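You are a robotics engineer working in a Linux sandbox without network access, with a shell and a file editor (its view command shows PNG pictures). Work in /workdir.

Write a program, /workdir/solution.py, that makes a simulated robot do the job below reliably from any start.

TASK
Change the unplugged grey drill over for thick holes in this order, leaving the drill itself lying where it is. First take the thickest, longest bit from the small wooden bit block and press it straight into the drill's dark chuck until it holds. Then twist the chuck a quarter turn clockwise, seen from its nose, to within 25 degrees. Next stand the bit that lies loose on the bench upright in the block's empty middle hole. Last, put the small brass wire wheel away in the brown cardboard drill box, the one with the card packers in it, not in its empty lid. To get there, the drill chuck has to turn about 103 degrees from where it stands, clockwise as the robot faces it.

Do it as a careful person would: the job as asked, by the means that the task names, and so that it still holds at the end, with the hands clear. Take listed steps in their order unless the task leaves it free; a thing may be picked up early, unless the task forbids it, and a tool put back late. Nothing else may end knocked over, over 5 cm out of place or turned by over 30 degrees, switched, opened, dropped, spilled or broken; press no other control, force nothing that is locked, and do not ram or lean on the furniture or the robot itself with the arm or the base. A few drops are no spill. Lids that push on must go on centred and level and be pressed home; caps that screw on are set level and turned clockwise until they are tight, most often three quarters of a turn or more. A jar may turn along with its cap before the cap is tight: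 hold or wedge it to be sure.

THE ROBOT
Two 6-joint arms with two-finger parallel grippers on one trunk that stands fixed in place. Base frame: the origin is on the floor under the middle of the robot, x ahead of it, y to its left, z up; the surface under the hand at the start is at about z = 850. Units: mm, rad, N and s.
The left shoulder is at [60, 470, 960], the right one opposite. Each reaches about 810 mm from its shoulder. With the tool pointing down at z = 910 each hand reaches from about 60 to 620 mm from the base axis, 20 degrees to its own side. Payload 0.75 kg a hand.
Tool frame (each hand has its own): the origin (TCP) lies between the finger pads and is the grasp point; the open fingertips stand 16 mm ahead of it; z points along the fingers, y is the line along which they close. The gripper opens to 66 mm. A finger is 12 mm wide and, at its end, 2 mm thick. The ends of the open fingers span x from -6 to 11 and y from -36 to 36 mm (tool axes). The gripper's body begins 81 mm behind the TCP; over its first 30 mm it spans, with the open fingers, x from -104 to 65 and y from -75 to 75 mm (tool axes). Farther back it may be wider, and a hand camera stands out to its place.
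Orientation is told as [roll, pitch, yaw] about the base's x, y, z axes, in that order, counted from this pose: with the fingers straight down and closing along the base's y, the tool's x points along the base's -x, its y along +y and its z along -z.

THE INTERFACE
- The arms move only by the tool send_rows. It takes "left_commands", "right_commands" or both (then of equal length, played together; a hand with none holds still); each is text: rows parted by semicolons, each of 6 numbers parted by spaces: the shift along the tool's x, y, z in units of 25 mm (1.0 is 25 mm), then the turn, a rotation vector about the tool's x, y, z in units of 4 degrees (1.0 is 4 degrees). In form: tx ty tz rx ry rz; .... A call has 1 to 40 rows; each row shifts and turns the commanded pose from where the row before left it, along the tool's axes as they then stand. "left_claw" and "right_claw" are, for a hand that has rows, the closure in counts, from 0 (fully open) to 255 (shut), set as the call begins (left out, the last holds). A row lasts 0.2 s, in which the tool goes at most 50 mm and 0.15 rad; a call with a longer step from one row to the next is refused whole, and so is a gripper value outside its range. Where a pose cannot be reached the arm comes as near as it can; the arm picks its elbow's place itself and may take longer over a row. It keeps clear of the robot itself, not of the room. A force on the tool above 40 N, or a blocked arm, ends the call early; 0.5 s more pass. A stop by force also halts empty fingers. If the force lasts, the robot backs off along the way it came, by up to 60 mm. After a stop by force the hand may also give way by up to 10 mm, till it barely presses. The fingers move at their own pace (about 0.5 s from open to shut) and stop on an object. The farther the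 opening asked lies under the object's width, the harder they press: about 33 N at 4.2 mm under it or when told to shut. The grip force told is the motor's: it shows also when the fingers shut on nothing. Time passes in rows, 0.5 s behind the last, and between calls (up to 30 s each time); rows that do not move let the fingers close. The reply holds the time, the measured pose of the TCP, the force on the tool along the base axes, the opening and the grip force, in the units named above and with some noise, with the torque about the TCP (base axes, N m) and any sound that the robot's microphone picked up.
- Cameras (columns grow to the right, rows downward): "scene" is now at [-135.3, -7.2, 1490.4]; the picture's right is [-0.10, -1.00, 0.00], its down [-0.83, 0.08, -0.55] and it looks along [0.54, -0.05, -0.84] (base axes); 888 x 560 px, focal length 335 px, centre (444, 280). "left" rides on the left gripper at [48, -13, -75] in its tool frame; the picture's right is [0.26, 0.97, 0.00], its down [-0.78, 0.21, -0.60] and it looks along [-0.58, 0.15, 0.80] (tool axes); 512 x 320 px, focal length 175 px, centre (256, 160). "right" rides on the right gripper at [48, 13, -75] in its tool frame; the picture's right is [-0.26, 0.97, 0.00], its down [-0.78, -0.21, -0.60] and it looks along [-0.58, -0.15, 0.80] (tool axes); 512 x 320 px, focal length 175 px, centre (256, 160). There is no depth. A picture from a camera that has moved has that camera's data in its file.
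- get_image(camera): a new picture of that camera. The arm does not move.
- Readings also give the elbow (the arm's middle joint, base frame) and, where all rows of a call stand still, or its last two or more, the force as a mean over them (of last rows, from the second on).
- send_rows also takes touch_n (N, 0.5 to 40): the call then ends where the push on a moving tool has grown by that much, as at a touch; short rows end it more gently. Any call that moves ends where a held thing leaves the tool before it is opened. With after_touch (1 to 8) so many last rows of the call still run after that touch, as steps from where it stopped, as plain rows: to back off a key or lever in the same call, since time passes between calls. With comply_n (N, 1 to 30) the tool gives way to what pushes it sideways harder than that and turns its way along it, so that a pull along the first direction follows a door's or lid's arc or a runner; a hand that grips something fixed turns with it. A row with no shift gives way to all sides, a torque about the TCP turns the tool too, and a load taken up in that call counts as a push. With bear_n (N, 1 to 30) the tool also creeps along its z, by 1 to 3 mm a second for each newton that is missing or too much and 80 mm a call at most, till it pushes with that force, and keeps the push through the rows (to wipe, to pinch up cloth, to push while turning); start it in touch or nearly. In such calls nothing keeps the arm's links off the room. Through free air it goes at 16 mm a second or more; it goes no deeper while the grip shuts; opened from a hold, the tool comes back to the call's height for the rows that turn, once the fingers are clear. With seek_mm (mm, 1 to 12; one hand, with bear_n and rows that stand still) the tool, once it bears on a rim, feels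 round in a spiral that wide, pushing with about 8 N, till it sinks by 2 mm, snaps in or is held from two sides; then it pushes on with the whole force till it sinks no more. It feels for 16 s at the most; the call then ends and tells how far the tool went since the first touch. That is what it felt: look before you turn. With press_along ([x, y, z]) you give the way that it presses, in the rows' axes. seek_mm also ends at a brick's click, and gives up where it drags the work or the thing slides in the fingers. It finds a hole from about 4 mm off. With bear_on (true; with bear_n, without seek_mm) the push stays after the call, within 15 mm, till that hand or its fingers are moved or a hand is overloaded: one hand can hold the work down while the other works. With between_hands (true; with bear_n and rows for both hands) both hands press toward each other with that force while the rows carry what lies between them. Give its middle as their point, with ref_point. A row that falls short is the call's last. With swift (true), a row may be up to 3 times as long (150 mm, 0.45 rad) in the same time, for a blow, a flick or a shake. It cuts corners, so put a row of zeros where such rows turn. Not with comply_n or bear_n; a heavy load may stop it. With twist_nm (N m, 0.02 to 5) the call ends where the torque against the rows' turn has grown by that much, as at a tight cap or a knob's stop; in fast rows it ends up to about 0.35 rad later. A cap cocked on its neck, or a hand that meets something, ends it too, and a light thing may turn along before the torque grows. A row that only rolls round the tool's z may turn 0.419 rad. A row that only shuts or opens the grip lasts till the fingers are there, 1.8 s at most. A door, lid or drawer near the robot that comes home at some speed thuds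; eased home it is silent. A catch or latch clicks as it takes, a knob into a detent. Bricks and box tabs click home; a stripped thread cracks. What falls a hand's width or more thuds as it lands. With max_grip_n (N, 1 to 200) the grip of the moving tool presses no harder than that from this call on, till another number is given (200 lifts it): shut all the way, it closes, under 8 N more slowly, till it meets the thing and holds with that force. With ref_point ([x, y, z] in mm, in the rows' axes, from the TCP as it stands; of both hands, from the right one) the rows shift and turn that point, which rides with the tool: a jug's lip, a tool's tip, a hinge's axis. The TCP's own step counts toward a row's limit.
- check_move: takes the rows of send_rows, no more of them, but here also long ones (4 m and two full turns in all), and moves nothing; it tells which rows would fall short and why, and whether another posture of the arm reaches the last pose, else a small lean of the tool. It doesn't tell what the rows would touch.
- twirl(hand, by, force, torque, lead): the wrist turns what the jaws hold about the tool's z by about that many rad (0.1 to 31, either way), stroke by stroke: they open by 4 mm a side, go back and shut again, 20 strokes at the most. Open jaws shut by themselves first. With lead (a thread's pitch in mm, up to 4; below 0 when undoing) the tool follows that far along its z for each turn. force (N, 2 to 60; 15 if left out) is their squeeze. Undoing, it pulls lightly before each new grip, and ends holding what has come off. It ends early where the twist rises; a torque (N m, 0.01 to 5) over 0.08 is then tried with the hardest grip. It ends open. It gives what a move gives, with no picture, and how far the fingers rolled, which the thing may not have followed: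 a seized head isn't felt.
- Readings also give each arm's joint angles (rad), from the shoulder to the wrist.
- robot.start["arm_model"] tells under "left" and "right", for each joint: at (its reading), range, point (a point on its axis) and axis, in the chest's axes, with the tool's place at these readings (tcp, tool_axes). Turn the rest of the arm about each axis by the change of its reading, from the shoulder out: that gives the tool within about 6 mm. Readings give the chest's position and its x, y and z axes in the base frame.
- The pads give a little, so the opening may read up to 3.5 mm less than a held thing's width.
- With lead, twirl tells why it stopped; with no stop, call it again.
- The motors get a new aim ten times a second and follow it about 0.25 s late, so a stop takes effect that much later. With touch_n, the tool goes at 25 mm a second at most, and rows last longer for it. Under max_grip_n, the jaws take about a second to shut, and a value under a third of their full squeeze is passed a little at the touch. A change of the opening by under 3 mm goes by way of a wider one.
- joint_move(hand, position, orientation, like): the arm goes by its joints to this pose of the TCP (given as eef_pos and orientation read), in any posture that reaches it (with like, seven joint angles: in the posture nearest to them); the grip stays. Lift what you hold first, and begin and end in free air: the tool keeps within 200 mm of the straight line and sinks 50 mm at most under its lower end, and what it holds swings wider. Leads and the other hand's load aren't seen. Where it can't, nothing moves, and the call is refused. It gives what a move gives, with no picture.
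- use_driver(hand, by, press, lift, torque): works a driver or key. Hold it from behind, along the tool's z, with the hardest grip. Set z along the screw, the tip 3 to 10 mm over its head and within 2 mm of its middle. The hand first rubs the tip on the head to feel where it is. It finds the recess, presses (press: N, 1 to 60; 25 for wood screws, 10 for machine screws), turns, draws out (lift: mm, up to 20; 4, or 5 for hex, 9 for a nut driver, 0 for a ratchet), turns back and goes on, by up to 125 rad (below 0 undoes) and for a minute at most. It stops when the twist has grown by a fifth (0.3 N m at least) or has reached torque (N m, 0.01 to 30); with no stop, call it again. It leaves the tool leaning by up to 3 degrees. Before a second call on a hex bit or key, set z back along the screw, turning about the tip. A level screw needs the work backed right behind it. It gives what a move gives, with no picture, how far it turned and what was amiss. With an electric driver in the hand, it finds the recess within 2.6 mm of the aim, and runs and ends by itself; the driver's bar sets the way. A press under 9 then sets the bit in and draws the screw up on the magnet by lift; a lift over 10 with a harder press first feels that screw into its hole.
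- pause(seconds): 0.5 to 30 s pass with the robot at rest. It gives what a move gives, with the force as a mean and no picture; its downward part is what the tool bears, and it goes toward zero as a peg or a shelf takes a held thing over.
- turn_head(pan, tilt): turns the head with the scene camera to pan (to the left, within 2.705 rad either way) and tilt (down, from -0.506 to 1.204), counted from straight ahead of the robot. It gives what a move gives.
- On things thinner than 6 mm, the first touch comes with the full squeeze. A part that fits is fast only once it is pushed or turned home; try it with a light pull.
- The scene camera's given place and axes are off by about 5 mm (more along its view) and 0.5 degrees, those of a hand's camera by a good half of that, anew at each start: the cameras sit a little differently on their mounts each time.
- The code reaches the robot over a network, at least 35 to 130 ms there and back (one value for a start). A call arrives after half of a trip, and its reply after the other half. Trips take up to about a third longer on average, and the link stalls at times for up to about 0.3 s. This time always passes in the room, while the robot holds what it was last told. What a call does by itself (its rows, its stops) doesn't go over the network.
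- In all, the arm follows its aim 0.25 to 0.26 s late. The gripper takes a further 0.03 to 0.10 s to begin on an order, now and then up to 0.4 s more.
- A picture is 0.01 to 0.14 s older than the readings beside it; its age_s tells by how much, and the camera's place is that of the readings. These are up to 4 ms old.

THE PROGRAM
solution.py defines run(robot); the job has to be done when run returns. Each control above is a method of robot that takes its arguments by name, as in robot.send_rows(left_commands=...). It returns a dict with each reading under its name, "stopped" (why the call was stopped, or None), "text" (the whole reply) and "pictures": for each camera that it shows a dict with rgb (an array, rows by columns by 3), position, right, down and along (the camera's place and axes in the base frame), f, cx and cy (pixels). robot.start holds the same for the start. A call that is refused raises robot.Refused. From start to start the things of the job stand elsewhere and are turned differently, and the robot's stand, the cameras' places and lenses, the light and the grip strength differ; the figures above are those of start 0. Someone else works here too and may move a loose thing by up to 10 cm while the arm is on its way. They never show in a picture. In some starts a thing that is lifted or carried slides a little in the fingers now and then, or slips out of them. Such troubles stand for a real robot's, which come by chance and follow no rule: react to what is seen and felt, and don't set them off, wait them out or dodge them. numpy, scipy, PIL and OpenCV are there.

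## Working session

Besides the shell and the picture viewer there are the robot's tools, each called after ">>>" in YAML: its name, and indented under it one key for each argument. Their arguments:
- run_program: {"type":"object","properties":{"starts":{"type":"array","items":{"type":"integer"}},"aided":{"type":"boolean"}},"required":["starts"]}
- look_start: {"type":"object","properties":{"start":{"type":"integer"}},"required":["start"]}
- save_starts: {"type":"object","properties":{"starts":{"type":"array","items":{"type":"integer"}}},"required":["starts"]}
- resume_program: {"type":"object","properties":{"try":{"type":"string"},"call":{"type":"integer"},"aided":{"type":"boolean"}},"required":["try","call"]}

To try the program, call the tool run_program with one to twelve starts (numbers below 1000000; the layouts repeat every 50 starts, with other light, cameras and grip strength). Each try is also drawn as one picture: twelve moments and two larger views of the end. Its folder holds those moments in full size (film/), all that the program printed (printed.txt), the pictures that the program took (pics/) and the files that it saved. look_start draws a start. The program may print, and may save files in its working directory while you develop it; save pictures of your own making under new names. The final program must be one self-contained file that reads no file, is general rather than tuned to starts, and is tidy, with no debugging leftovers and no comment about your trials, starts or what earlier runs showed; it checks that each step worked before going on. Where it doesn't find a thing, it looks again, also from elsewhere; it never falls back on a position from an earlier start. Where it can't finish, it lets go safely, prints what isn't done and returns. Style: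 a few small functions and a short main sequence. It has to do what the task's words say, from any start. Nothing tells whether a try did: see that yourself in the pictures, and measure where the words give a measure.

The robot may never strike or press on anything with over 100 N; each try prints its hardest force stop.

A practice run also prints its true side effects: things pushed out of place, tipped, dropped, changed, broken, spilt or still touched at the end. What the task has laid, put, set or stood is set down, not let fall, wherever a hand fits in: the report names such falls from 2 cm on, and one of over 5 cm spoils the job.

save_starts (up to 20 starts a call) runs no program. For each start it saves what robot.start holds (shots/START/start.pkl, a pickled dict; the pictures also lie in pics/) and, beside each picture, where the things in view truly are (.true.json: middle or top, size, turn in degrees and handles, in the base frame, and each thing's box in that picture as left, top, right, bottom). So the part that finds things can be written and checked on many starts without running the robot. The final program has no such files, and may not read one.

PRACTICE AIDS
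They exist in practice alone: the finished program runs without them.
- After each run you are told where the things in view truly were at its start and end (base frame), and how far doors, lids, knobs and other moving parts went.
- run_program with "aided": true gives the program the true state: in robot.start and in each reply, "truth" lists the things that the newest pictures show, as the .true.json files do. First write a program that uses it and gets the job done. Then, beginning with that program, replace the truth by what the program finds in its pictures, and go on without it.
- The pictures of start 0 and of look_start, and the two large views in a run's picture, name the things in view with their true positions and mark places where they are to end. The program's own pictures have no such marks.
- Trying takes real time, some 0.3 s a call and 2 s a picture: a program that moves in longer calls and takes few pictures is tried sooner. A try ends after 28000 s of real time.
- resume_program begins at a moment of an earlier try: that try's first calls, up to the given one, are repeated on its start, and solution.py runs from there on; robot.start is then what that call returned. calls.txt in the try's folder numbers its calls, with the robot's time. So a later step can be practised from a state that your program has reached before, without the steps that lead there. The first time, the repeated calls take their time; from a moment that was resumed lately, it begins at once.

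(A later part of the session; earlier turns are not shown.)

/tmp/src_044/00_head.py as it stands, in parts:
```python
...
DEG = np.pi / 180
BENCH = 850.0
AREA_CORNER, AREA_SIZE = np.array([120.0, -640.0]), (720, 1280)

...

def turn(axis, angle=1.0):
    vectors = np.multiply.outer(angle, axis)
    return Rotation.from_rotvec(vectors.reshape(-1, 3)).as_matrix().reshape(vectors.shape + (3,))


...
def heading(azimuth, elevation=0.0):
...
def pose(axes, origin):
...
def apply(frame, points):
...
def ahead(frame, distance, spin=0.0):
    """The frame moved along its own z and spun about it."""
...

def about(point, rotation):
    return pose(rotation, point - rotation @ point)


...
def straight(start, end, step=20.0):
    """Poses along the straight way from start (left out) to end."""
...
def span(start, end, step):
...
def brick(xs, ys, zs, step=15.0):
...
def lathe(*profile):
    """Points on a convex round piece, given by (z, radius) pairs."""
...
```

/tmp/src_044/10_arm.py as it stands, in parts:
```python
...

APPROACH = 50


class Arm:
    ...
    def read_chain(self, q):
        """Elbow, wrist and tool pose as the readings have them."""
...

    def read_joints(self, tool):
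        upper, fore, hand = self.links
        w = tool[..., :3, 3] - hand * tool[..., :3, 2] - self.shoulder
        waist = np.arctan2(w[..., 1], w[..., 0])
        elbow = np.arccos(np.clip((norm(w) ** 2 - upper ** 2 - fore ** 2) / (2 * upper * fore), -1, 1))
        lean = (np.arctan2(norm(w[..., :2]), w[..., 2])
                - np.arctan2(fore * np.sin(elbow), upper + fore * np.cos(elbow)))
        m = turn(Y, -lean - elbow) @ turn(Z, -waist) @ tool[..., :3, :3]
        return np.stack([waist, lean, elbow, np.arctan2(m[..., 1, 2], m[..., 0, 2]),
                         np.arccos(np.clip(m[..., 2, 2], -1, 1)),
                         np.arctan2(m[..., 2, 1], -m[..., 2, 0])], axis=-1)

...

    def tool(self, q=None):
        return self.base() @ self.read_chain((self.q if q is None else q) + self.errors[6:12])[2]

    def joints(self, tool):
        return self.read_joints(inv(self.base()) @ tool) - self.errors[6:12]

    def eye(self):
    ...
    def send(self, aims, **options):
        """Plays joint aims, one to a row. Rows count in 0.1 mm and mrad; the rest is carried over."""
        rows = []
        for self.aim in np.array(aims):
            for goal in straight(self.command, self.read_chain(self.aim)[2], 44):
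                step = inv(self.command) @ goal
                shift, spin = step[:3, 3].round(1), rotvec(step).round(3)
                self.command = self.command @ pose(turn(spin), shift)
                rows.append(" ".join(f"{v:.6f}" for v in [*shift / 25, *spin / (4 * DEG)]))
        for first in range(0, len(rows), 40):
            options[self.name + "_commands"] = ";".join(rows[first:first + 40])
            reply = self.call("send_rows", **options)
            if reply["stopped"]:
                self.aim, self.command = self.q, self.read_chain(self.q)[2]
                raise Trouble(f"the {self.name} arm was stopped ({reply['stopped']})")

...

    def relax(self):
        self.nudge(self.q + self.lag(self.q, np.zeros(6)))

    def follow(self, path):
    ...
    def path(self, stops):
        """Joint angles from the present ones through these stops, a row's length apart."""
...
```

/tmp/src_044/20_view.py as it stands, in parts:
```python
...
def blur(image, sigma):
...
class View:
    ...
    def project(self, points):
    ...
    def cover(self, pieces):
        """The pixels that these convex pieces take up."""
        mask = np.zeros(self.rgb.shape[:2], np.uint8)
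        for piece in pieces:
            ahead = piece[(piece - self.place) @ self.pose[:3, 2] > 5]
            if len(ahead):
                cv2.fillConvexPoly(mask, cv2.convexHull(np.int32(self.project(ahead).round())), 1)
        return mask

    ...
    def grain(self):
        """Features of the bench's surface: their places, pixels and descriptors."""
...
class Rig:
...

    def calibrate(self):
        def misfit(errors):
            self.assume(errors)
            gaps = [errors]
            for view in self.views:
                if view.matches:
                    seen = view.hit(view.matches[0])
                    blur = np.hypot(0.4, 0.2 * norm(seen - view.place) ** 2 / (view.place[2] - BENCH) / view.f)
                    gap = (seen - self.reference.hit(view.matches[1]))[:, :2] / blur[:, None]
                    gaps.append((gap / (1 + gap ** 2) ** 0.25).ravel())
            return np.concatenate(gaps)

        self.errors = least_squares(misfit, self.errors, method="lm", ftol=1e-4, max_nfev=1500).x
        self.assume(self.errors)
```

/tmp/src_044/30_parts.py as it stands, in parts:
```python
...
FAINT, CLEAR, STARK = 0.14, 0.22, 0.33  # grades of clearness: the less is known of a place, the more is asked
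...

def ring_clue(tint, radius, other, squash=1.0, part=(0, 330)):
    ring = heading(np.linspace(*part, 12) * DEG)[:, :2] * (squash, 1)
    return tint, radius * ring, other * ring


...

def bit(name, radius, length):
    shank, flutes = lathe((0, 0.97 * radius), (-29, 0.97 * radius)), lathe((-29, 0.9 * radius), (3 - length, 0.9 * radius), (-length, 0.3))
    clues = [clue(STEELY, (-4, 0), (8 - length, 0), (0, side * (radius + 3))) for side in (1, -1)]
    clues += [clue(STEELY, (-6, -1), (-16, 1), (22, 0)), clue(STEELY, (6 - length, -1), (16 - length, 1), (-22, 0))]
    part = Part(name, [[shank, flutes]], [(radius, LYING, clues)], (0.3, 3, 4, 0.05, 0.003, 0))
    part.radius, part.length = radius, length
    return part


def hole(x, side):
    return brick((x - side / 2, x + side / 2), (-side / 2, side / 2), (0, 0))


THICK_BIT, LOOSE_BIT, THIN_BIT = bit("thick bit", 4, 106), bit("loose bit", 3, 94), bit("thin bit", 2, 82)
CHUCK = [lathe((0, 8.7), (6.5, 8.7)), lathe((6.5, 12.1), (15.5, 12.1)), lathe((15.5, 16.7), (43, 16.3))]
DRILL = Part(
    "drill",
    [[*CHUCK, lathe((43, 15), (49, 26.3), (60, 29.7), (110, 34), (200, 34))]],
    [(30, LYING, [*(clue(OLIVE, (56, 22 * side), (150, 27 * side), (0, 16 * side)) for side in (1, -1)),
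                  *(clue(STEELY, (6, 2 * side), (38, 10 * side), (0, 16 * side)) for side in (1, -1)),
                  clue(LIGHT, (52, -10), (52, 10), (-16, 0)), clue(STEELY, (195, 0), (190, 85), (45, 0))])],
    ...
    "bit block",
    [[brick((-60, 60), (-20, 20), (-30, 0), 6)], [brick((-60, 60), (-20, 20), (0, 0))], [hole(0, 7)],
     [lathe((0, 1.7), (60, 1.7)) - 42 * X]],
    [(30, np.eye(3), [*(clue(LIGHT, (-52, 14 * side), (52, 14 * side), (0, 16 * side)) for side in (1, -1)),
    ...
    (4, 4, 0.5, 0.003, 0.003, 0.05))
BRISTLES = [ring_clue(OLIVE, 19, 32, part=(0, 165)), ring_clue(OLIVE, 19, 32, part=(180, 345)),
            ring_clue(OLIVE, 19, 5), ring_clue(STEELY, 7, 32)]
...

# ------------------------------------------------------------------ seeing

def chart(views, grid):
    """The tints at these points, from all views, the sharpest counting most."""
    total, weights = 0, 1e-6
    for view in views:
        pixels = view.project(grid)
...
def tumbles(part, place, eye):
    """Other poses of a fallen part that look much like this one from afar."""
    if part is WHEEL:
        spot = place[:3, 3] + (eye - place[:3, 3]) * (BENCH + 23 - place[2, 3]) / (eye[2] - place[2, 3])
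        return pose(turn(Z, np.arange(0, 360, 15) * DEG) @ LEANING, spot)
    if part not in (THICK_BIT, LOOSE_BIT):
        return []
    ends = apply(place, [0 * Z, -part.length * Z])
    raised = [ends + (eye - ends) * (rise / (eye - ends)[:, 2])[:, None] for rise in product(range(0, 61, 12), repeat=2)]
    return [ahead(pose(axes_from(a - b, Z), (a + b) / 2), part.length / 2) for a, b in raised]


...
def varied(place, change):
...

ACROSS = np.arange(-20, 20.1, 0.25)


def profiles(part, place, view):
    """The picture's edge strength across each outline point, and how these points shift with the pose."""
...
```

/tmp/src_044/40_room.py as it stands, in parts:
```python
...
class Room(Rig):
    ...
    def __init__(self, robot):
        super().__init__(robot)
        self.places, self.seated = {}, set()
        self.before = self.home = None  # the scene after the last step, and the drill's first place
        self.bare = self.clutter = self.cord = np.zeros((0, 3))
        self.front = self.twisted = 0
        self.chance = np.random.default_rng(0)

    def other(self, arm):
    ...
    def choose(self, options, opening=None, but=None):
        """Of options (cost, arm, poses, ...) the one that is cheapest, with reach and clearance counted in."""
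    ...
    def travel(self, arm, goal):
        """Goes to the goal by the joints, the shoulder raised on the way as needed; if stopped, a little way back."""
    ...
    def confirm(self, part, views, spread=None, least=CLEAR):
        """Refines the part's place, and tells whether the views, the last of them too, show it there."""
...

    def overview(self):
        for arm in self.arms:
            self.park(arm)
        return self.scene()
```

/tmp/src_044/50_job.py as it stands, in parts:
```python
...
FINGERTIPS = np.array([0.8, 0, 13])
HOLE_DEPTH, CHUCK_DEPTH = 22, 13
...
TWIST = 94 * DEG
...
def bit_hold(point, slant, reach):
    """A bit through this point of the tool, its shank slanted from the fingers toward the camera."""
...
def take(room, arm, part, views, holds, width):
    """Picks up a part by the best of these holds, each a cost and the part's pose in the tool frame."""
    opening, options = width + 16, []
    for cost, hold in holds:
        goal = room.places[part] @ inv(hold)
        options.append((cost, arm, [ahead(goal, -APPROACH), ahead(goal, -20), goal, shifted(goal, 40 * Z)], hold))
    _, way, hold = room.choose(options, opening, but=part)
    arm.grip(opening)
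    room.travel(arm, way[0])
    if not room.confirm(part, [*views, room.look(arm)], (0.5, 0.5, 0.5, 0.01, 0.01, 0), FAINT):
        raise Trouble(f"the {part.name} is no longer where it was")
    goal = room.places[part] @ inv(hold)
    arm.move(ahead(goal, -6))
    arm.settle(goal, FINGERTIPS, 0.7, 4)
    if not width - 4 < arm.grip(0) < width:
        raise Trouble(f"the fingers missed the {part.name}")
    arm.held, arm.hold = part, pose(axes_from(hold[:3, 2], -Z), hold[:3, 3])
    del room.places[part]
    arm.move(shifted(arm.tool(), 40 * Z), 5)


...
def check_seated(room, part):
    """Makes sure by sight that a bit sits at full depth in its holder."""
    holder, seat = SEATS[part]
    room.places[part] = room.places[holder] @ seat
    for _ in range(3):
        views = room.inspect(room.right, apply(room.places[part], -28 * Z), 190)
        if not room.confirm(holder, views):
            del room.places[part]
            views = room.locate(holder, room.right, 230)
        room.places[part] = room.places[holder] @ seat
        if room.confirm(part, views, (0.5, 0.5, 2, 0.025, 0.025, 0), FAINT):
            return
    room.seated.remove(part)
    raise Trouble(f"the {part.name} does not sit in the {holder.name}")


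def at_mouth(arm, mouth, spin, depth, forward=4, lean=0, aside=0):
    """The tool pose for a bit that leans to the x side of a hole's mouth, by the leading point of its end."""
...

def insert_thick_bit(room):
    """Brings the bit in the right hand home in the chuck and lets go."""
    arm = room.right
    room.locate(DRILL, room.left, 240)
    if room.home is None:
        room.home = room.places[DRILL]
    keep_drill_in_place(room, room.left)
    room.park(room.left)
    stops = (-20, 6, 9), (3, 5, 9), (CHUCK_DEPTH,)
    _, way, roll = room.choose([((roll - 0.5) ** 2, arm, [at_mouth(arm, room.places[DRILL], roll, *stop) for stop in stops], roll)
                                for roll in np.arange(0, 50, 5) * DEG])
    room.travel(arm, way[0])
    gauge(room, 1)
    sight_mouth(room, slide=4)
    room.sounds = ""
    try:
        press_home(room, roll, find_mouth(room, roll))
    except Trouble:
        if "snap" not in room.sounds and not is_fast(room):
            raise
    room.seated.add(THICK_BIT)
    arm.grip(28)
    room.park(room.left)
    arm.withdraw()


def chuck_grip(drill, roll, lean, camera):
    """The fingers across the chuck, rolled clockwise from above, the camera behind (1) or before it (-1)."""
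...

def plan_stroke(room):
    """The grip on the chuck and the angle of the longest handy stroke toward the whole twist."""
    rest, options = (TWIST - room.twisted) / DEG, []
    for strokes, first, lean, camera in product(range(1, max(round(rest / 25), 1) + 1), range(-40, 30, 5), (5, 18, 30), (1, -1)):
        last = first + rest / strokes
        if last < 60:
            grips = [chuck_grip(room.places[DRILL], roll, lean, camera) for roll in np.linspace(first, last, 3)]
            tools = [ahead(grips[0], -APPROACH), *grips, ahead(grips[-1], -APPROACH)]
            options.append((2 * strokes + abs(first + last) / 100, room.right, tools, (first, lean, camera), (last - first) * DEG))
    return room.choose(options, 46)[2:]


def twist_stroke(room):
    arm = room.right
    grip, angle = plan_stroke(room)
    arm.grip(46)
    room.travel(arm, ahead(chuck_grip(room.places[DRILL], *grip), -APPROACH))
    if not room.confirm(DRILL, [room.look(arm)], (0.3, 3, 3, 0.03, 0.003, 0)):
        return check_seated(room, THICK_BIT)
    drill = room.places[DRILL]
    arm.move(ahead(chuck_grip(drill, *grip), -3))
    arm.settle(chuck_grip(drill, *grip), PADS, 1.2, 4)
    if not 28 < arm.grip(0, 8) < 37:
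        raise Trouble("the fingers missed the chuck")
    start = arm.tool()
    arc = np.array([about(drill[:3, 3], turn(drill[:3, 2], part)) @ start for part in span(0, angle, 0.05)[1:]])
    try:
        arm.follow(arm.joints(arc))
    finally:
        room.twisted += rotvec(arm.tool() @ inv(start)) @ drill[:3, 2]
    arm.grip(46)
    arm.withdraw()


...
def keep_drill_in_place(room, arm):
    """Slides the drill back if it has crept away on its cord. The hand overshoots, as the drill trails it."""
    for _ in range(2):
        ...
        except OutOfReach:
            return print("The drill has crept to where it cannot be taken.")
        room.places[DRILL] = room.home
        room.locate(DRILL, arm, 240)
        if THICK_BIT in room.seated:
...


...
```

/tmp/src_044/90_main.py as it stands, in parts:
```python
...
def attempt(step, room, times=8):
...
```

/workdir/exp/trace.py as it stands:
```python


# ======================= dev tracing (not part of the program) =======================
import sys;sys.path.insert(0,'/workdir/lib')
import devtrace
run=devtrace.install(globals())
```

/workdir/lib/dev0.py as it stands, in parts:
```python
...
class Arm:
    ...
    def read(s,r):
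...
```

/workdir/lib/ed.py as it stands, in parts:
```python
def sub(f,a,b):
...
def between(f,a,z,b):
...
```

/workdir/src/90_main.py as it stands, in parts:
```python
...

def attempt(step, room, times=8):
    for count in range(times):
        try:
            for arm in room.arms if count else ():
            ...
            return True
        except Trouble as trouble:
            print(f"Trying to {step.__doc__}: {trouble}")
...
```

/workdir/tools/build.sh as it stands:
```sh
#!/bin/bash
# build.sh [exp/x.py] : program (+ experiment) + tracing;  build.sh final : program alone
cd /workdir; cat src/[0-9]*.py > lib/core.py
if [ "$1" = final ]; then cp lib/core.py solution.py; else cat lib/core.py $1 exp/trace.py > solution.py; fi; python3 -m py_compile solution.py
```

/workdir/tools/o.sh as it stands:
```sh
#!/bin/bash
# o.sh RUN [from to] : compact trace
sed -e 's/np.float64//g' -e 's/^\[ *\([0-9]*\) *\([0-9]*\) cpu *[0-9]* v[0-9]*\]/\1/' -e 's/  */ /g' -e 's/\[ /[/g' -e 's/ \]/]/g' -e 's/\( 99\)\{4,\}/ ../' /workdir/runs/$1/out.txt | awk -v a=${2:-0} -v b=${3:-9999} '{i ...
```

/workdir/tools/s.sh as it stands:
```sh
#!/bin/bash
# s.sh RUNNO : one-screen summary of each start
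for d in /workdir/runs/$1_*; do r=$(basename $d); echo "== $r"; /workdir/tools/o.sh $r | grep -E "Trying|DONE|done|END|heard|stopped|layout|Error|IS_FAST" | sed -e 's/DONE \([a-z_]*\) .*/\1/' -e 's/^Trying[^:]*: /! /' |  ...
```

```bash
cd /workdir; tools/s.sh 044; for r in runs/044_*; do tools/o.sh $(basename $r) | grep "DONE box_wheel" | cut -c1-200; done
```

```text
== 044_start250
layout 0; [call 108 heard: snap];119 chuck_thick_bit;158 twist_chuck;222 stand_loose_bit;266 box_wheel;The job is done.;270 END real 655 s rss 539;

== 044_start259
layout 9; [call 138 heard: snap];149 chuck_thick_bit;177 twist_chuck;240 stand_loose_bit;286 box_wheel;The job is done.;290 END real 637 s rss 547;

== 044_start267
layout 17; [call 117 heard: snap];128 chuck_thick_bit;168 twist_chuck;232 stand_loose_bit;282 box_wheel;The job is done.;286 END real 665 s rss 519;

== 044_start269
layout 19; [call 127 heard: snap];138 chuck_thick_bit;178 twist_chuck;243 stand_loose_bit;287 box_wheel;The job is done.;291 END real 696 s rss 545;

== 044_start270
layout 20; [call 121 heard: snap];132 chuck_thick_bit;173 twist_chuck;237 stand_loose_bit;283 box_wheel;The job is done.;287 END real 672 s rss 541;

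== 044_start271
layout 21; [call 110 heard: snap];121 chuck_thick_bit;148 twist_chuck;214 stand_loose_bit;260 box_wheel;The job is done.;264 END real 649 s rss 541;

== 044_start297
layout 47; [call 112 heard: snap];123 chuck_thick_bit;165 twist_chuck;! the loose bit is no longer where it was;246 stand_loose_bit;291 box_wheel;The job is done.;295 END real 716 s rss 517;

266 DONE box_wheel thick [313 -51 870] -141.0 96 drill [377 -73 877] -94.1 medium [471 -373 905] -172.0 0 drill [471 -373 865] -51.0 0 wire [602 238 8
286 DONE box_wheel thick [320 -63 884] 88.0 90 drill [388 -65 884] -96.0 medium [447 -406 905] 120.0 0 drill [447 -405 865] -5.0 0 wire [605 240 867] 
282 DONE box_wheel thick [320 -14 884] -92.0 90 drill [388 -16 884] -91.5 medium [466 -374 905] 75.0 0 drill [466 -373 865] -95.0 0 wire [608 250 868]
287 DONE box_wheel thick [315 2 869] 65.0 96 drill [379 -20 877] -79.3 medium [435 -237 905] 50.0 0 drill [434 -237 865] -174.0 0 wire [606 258 868] -
283 DONE box_wheel thick [320 -20 884] -90.0 90 drill [388 -20 884] -90.3 medium [379 -328 905] 25.0 0 drill [379 -328 865] 179.0 0 wire [603 290 868]
260 DONE box_wheel thick [320 -69 884] -91.0 90 drill [388 -70 884] -92.4 medium [441 -314 905] 134.0 0 drill [441 -314 865] -156.0 0 wire [602 245 86
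291 DONE box_wheel thick [319 -36 870] 59.0 96 drill [380 -65 877] -87.0 medium [477 -197 905] -69.0 0 drill [477 -196 865] 136.0 0 wire [602 244 868]
```

View /workdir/runs/044_start297/film.png

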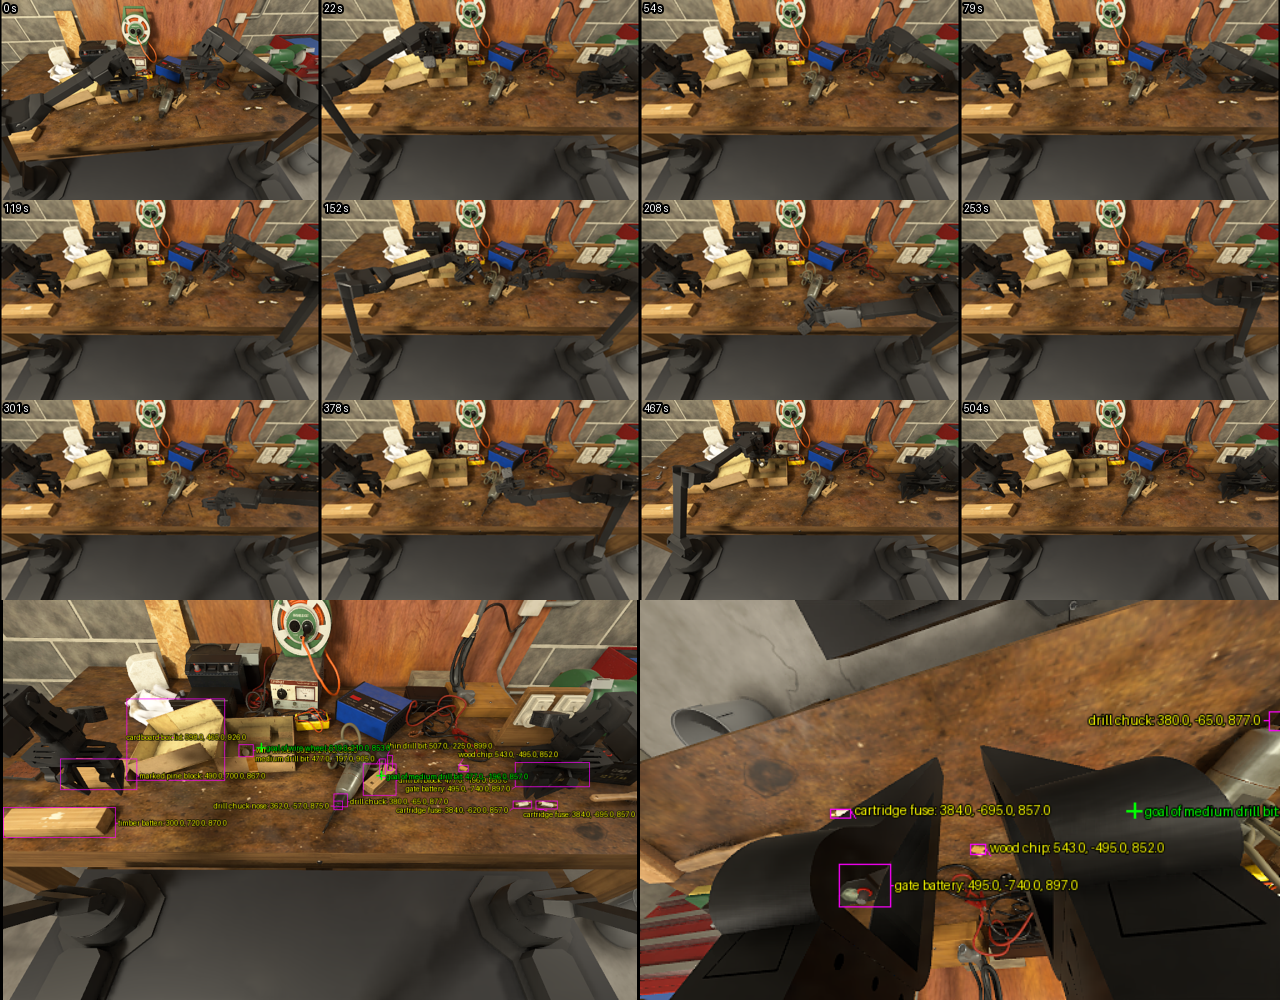

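```bash
cd /workdir; awk 'length>120{print FILENAME":"FNR": "$0}' src/*.py; python3 -m pyflakes lib/core.py 2>&1 | head; python3 - <<'EOF'
import re,ast
s=open('/workdir/lib/core.py').read()
t=ast.parse(s)
for n in ast.walk(t):
    if isinstance(n,(ast.FunctionDef,ast.ClassDef)):
        c=len(re.findall(r'\b'+n.name+r'\b',s))
        if c<2: print('unused',n.name)
        if isinstance(n,ast.FunctionDef) and n.end_lineno-n.lineno>22: print('long',n.name,n.end_lineno-n.lineno)
print([n.name for n in ast.walk(t) if isinstance(n,ast.FunctionDef) and not ast.get_docstring(n)])
for n in t.body:
    if isinstance(n,ast.Assign):
        for x in ast.walk(n.targets[0]):
            if isinstance(x,ast.Name) and len(re.findall(r'\b'+x.id+r'\b',s))<2: print('unused',x.id)
EOF
```

```text
src/30_parts.py:38:     shank, flutes = lathe((0, 0.97 * radius), (-29, 0.97 * radius)), lathe((-29, 0.9 * radius), (3 - length, 0.9 * radius), (-length, 0.3))
src/30_parts.py:115:                 contrast = sum(np.tanh(windows[tint, a[1], a[0]] - windows[tint, b[1], b[0]]) for a, b in zip(more, less))
src/30_parts.py:134:     raised = [ends + (eye - ends) * (rise / (eye - ends)[:, 2])[:, None] for rise in product(range(0, 61, 12), repeat=2)]
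src/30_parts.py:219:         strength, shifts = map(np.concatenate, zip(*(profiles(part, varied(guess, change * spread), view) for view in views)))
src/30_parts.py:236:         strips = [view.project(apply(end, span(-4 * Z, -26 * Z, 0.5)) + span(-across, across, 1)[:, None]) for end in ends]
src/40_room.py:141:                 options.append((2 * alike + 0.2 * self.chance.random(), arm, [pose(axes, point + distance * side - axes @ arm.mount[:3, 3])]))
src/50_job.py:70:     holds = [(slant / 8, bit_hold(FINGERTIPS, slant, reach)) for slant, reach in ((50, 56), (50, 50), (60, 50), (70, 45))]
src/50_job.py:214:     _, way, roll = room.choose([((roll - 0.5) ** 2, arm, [at_mouth(arm, room.places[DRILL], roll, *stop) for stop in stops], roll)
src/50_job.py:240:     for strokes, first, lean, camera in product(range(1, max(round(rest / 25), 1) + 1), range(-40, 30, 5), (5, 18, 30), (1, -1)):
src/50_job.py:245:             options.append((2 * strokes + abs(first + last) / 100, room.right, tools, (first, lean, camera), (last - first) * DEG))
python3.13: No module named pyflakes
long insert_thick_bit 23
long insert_loose_bit 23
unused run
long locate 24
['norm', 'unit', 'turn', 'rotvec', 'heading', 'pose', 'apply', 'shifted', 'about', 'span', 'brick', 'proper', 'camera_pose', 'blur', 'ring_clue', 'bit', 'hole', 'varied', 'take_lying_bit', 'in_box', 'twist_stroke', 'body_grip', 'attempt', 'run', '__init__', 'read_joints', 'base', 'tool', 'joints', 'load', 'note', 'gap', 'relax', 'withdraw', '__init__', 'place', 'project', '__init__', 'picture', 'scene', 'calibrate', '__init__', 'score', '__init__', 'other', 'obstacles', 'park', 'points_of', 'overview', 'misfit']
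```

```bash
cd /workdir; cat > /tmp/p.py <<'EOF'
import sys; sys.path.insert(0,'/workdir/lib')
from ed import *
f='src/00_head.py'
sub(f,'AREA_CORNER, AREA_SIZE = np.array([120.0, -640.0]), (720, 1280)','AREA_CORNER, AREA_SIZE = np.array([120.0, -640.0]), (720, 1280)  # the part of the bench that the arms reach')
sub(f,'def turn(axis, angle=1.0):\n','def turn(axis, angle=1.0):\n    """The rotation matrix about this axis, or a stack of them."""\n')
sub(f,'def about(point, rotation):\n','def about(point, rotation):\n    """The motion that turns about this point."""\n')
f='src/10_arm.py'
sub(f,'APPROACH = 50\n','APPROACH = 50  # a hand comes and goes straight along its fingers for this far\n')
sub(f,'    def read_joints(self, tool):\n','    def read_joints(self, tool):\n        """The joint angles at which the tool reads this pose."""\n')
sub(f,'    def tool(self, q=None):\n','    def tool(self, q=None):\n        """The true pose of the tool, now or at these joint angles."""\n')
sub(f,'    def joints(self, tool):\n','    def joints(self, tool):\n        """The joint angles at which the tool truly has this pose."""\n')
sub(f,'''        """Plays joint aims, one to a row. Rows count in 0.1 mm and mrad; the rest is carried over."""
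        rows = []
        for self.aim in np.array(aims):
            for goal in straight(self.command, self.read_chain(self.aim)[2], 44):
''','''        """Plays joint aims, one to a row. Rows count in 0.1 mm and mrad; the rest is carried over."""
        rows, self.aim = [], aims[-1]
        for aim in aims:
            for goal in straight(self.command, self.read_chain(aim)[2], 44):
''')
sub(f,'    def relax(self):\n','    def relax(self):\n        """Stops pushing."""\n')
f='src/20_view.py'
sub(f,'''            ahead = piece[(piece - self.place) @ self.pose[:3, 2] > 5]
            if len(ahead):
                cv2.fillConvexPoly(mask, cv2.convexHull(np.int32(self.project(ahead).round())), 1)
''','''            in_front = piece[(piece - self.place) @ self.pose[:3, 2] > 5]
            if len(in_front):
                cv2.fillConvexPoly(mask, cv2.convexHull(np.int32(self.project(in_front).round())), 1)
''')
sub(f,'''                    blur = np.hypot(''','''                    noise = np.hypot(''')
sub(f,'''/ blur[:, None]''','''/ noise[:, None]''')
sub(f,'''    def calibrate(self):
''','''    def calibrate(self):
        """Finds the errors with which all pictures agree on the bench's grain."""
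''')
f='src/30_parts.py'
sub(f,'''def bit(name, radius, length):
    shank, flutes = lathe((0, 0.97 * radius), (-29, 0.97 * radius)), lathe((-29, 0.9 * radius), (3 - length, 0.9 * radius), (-length, 0.3))
''','''def drill_bit(name, radius, length):
    """A bit whose origin is the end of its shank, with z pointing out of that end."""
    shank = lathe((0, 0.97 * radius), (-29, 0.97 * radius))
    flutes = lathe((-29, 0.9 * radius), (3 - length, 0.9 * radius), (-length, 0.3))
''')
sub(f,'''def hole(x, side):
    return brick((x - side / 2, x + side / 2), (-side / 2, side / 2), (0, 0))


THICK_BIT, LOOSE_BIT, THIN_BIT = bit("thick bit", 4, 106), bit("loose bit", 3, 94), bit("thin bit", 2, 82)
''','''THICK_BIT = drill_bit("thick bit", 4, 106)
LOOSE_BIT = drill_bit("loose bit", 3, 94)
THIN_BIT = drill_bit("thin bit", 2, 82)
''')
sub(f,'''(0, 0))], [hole(0, 7)],
     [lathe((0, 1.7), (60, 1.7)) - 42 * X]],''','''(0, 0))],
     [brick((-3.5, 3.5), (-3.5, 3.5), (0, 0))], [lathe((0, 1.7), (60, 1.7)) - 42 * X]],''')
sub(f,'''def ring_clue(tint, radius, other, squash=1.0, part=(0, 330)):
    ring = heading(np.linspace(*part, 12)''','''def ring_clue(tint, radius, other, squash=1.0, arc=(0, 330)):
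    """Seen from above, there is more of this tint at one radius than at the other."""
    ring = heading(np.linspace(*arc, 12)''')
sub(f,'''                contrast = sum(np.tanh(windows[tint, a[1], a[0]] - windows[tint, b[1], b[0]]) for a, b in zip(more, less))
''','''                contrast = sum(np.tanh(windows[tint, a[1], a[0]] - windows[tint, b[1], b[0]])
                               for a, b in zip(more, less))
''')
sub(f,'''    ends = apply(place, [0 * Z, -part.length * Z])
    raised = [ends + (eye - ends) * (rise / (eye - ends)[:, 2])[:, None] for rise in product(range(0, 61, 12), repeat=2)]
''','''    ends, rises = apply(place, [0 * Z, -part.length * Z]), product(range(0, 61, 12), repeat=2)
    raised = [ends + (eye - ends) * (rise / (eye - ends)[:, 2])[:, None] for rise in rises]
''')
sub(f,'''        strength, shifts = map(np.concatenate, zip(*(profiles(part, varied(guess, change * spread), view) for view in views)))
''','''        place = varied(guess, change * spread)
        strength, shifts = map(np.concatenate, zip(*(profiles(part, place, view) for view in views)))
''')
sub(f,'''        strips = [view.project(apply(end, span(-4 * Z, -26 * Z, 0.5)) + span(-across, across, 1)[:, None]) for end in ends]
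''','''        strips = [view.project(apply(end, span(-4 * Z, -26 * Z, 0.5)) + span(-across, across, 1)[:, None])
                  for end in ends]
''')
sub(f,'''

ACROSS = np.arange(-20, 20.1, 0.25)
''','')
sub(f,'''# ------------------------------------------------------------------ seeing

''','''# ------------------------------------------------------------------ seeing

ACROSS = np.arange(-20, 20.1, 0.25)  # the pixels across an outline at which its edge is sought


''')
f='src/40_room.py'
sub(f,'''                options.append((2 * alike + 0.2 * self.chance.random(), arm, [pose(axes, point + distance * side - axes @ arm.mount[:3, 3])]))
''','''                tool = pose(axes, point + distance * side - axes @ arm.mount[:3, 3])
                options.append((2 * alike + 0.2 * self.chance.random(), arm, [tool]))
''')
sub(f,'''        self.places, self.seated = {}, set()
''','''        self.places = {}  # the pose of each part that is not in a hand
        self.seated = set()  # the bits that have been put into their holders
''')
sub(f,'''        self.bare = self.clutter = self.cord = np.zeros((0, 3))
        self.front = self.twisted = 0
''','''        self.bare = self.clutter = self.cord = np.zeros((0, 3))
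        self.front = 0  # the x of the bench's edge
        self.twisted = 0  # how far the chuck has been turned
''')
sub(f,'''    def overview(self):
''','''    def overview(self):
        """A scene picture with both arms out of the way."""
''')
f='src/50_job.py'
sub(f,'''    holds = [(slant / 8, bit_hold(FINGERTIPS, slant, reach)) for slant, reach in ((50, 56), (50, 50), (60, 50), (70, 45))]
''','''    holds = [(slant / 8, bit_hold(FINGERTIPS, slant, reach))
             for slant, reach in ((50, 56), (50, 50), (60, 50), (70, 45))]
''')
sub(f,'''def insert_thick_bit(room):
''','''def ways_into_chuck(room):
    """The hand may be rolled about the chuck's axis, best by some 30 degrees."""
    stops = (-20, 6, 9), (3, 5, 9), (CHUCK_DEPTH,)
    for roll in np.arange(0, 50, 5) * DEG:
        tools = [at_mouth(room.right, room.places[DRILL], roll, *stop) for stop in stops]
        yield (roll - 0.5) ** 2, room.right, tools, roll


def insert_thick_bit(room):
''')
between(f,'''    stops = (-20, 6, 9), (3, 5, 9), (CHUCK_DEPTH,)
    _, way, roll''','    room.travel(arm, way[0])\n    gauge','''    _, way, roll = room.choose(ways_into_chuck(room))
''')
between(f,'''def plan_stroke(room):''','''    arm.grip(46)
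    room.travel''','''def ways_to_twist(room):
    """Grips on the chuck, each with the angle of its stroke; the fewer strokes for the rest of the twist the better."""
    rest = (TWIST - room.twisted) / DEG
    counts = range(1, max(round(rest / 25), 1) + 1)
    for strokes, first, lean, camera in product(counts, range(-40, 30, 5), (5, 18, 30), (1, -1)):
        last = first + rest / strokes
        if last < 60:
            grips = [chuck_grip(room.places[DRILL], roll, lean, camera) for roll in np.linspace(first, last, 3)]
            tools = [ahead(grips[0], -APPROACH), *grips, ahead(grips[-1], -APPROACH)]
            yield 2 * strokes + abs(first + last) / 100, room.right, tools, (first, lean, camera), (last - first) * DEG


def twist_stroke(room):
    """Takes the chuck lightly, rolls it clockwise about its axis and lets go."""
    arm = room.right
    _, _, grip, angle = room.choose(ways_to_twist(room), 46)
''')
sub(f,'''        if room.confirm(part, views, (0.5, 0.5, 2, 0.025, 0.025, 0), FAINT):
            return
    room.seated.remove(part)
''','''        if room.confirm(part, views, (0.5, 0.5, 2, 0.025, 0.025, 0), FAINT):
            room.seated.add(part)
            return
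    room.seated.discard(part)
''')
sub(f,'''            return print("The drill has crept to where it cannot be taken.")
''','''            print("The drill has crept to where it cannot be taken.")
            return
''')
f='src/90_main.py'
sub(f,'''def attempt(step, room, times=8):
''','''def attempt(step, room, times=8):
    """Tries a step till it works, freeing the hands after each failure; its docstring names it in the report."""
''')
sub(f,'except Trouble as trouble:','except (Trouble, ValueError, cv2.error) as trouble:  # the latter two come of pictures that show nothing')
EOF
python3 /tmp/p.py; awk 'length>120{print FILENAME":"FNR": "$0}' src/*.py; tools/build.sh exp/e10.py; timeout 500 python3 tools/mock.py 041_start195 >/dev/null 2>&1; tail -4 /tmp/mock/out.txt | cut -c1-200; grep -c Error /tmp/mock/out.txt; grep Trying /tmp/mock/out.txt
```

```text
[ 274   363 cpu  36 v89] fit#57 wire wheel [587.5 237.  877.4] d [-0.  0. -0.] c 0.72 [0.72 0.72] err [-621.3 -211.3 -668.2]
[ 274   363 cpu  36 v89] DONE box_wheel thick [ 492 -286  911] -1.0 0 drill [374 -73 877] 12.8  medium [ 316 -280  853] -90.0 90 drill [ 450 -285  865] -1.0 0 wire [270   2 874] -11.0 0
The job is done.
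[ 278   367 cpu  37 v91] END real 32 s rss 465
0
```

```bash
cd /workdir; sed -i 's/19, 32, part=(/19, 32, arc=(/g' src/30_parts.py; rm /tmp/mock/out.txt; tools/build.sh exp/e10.py; timeout 500 python3 tools/mock.py 041_start195 2>&1 | tail -3 | cut -c1-200; tail -4 /tmp/mock/out.txt | cut -c1-200; grep -c Error /tmp/mock/out.txt; grep Trying /tmp/mock/out.txt; grep -n "trace error" /tmp/mock/out.txt | head -3
```

```text
[ 274   363 cpu  39 v89] fit#57 wire wheel [587.5 237.  877.4] d [-0.  0. -0.] c 0.72 [0.72 0.72] err [-621.3 -211.3 -668.2]
[ 274   363 cpu  39 v89] DONE box_wheel thick [ 492 -286  911] -1.0 0 drill [374 -73 877] 12.8  medium [ 316 -280  853] -90.0 90 drill [ 450 -285  865] -1.0 0 wire [270   2 874] -11.0 0
The job is done.
[ 278   367 cpu  39 v91] END real 35 s rss 465
0
```

```bash
cd /workdir; tools/build.sh final; cp -r src /tmp/src_045; cp solution.py /tmp/sol_045.py; grep -n "import\|open(" solution.py; nproc; free -g
```

```text
8:from copy import copy
9:from functools import cached_property, lru_cache
10:from itertools import product
12:import cv2
13:import numpy as np
14:from numpy.linalg import inv
15:from scipy import ndimage
16:from scipy.optimize import least_squares
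17:from scipy.spatial import cKDTree
18:from scipy.spatial.transform import Rotation
2
               total        used        free      shared  buff/cache   available
Mem:               3           0           3           0           0           3
Swap:              0           0           0
```

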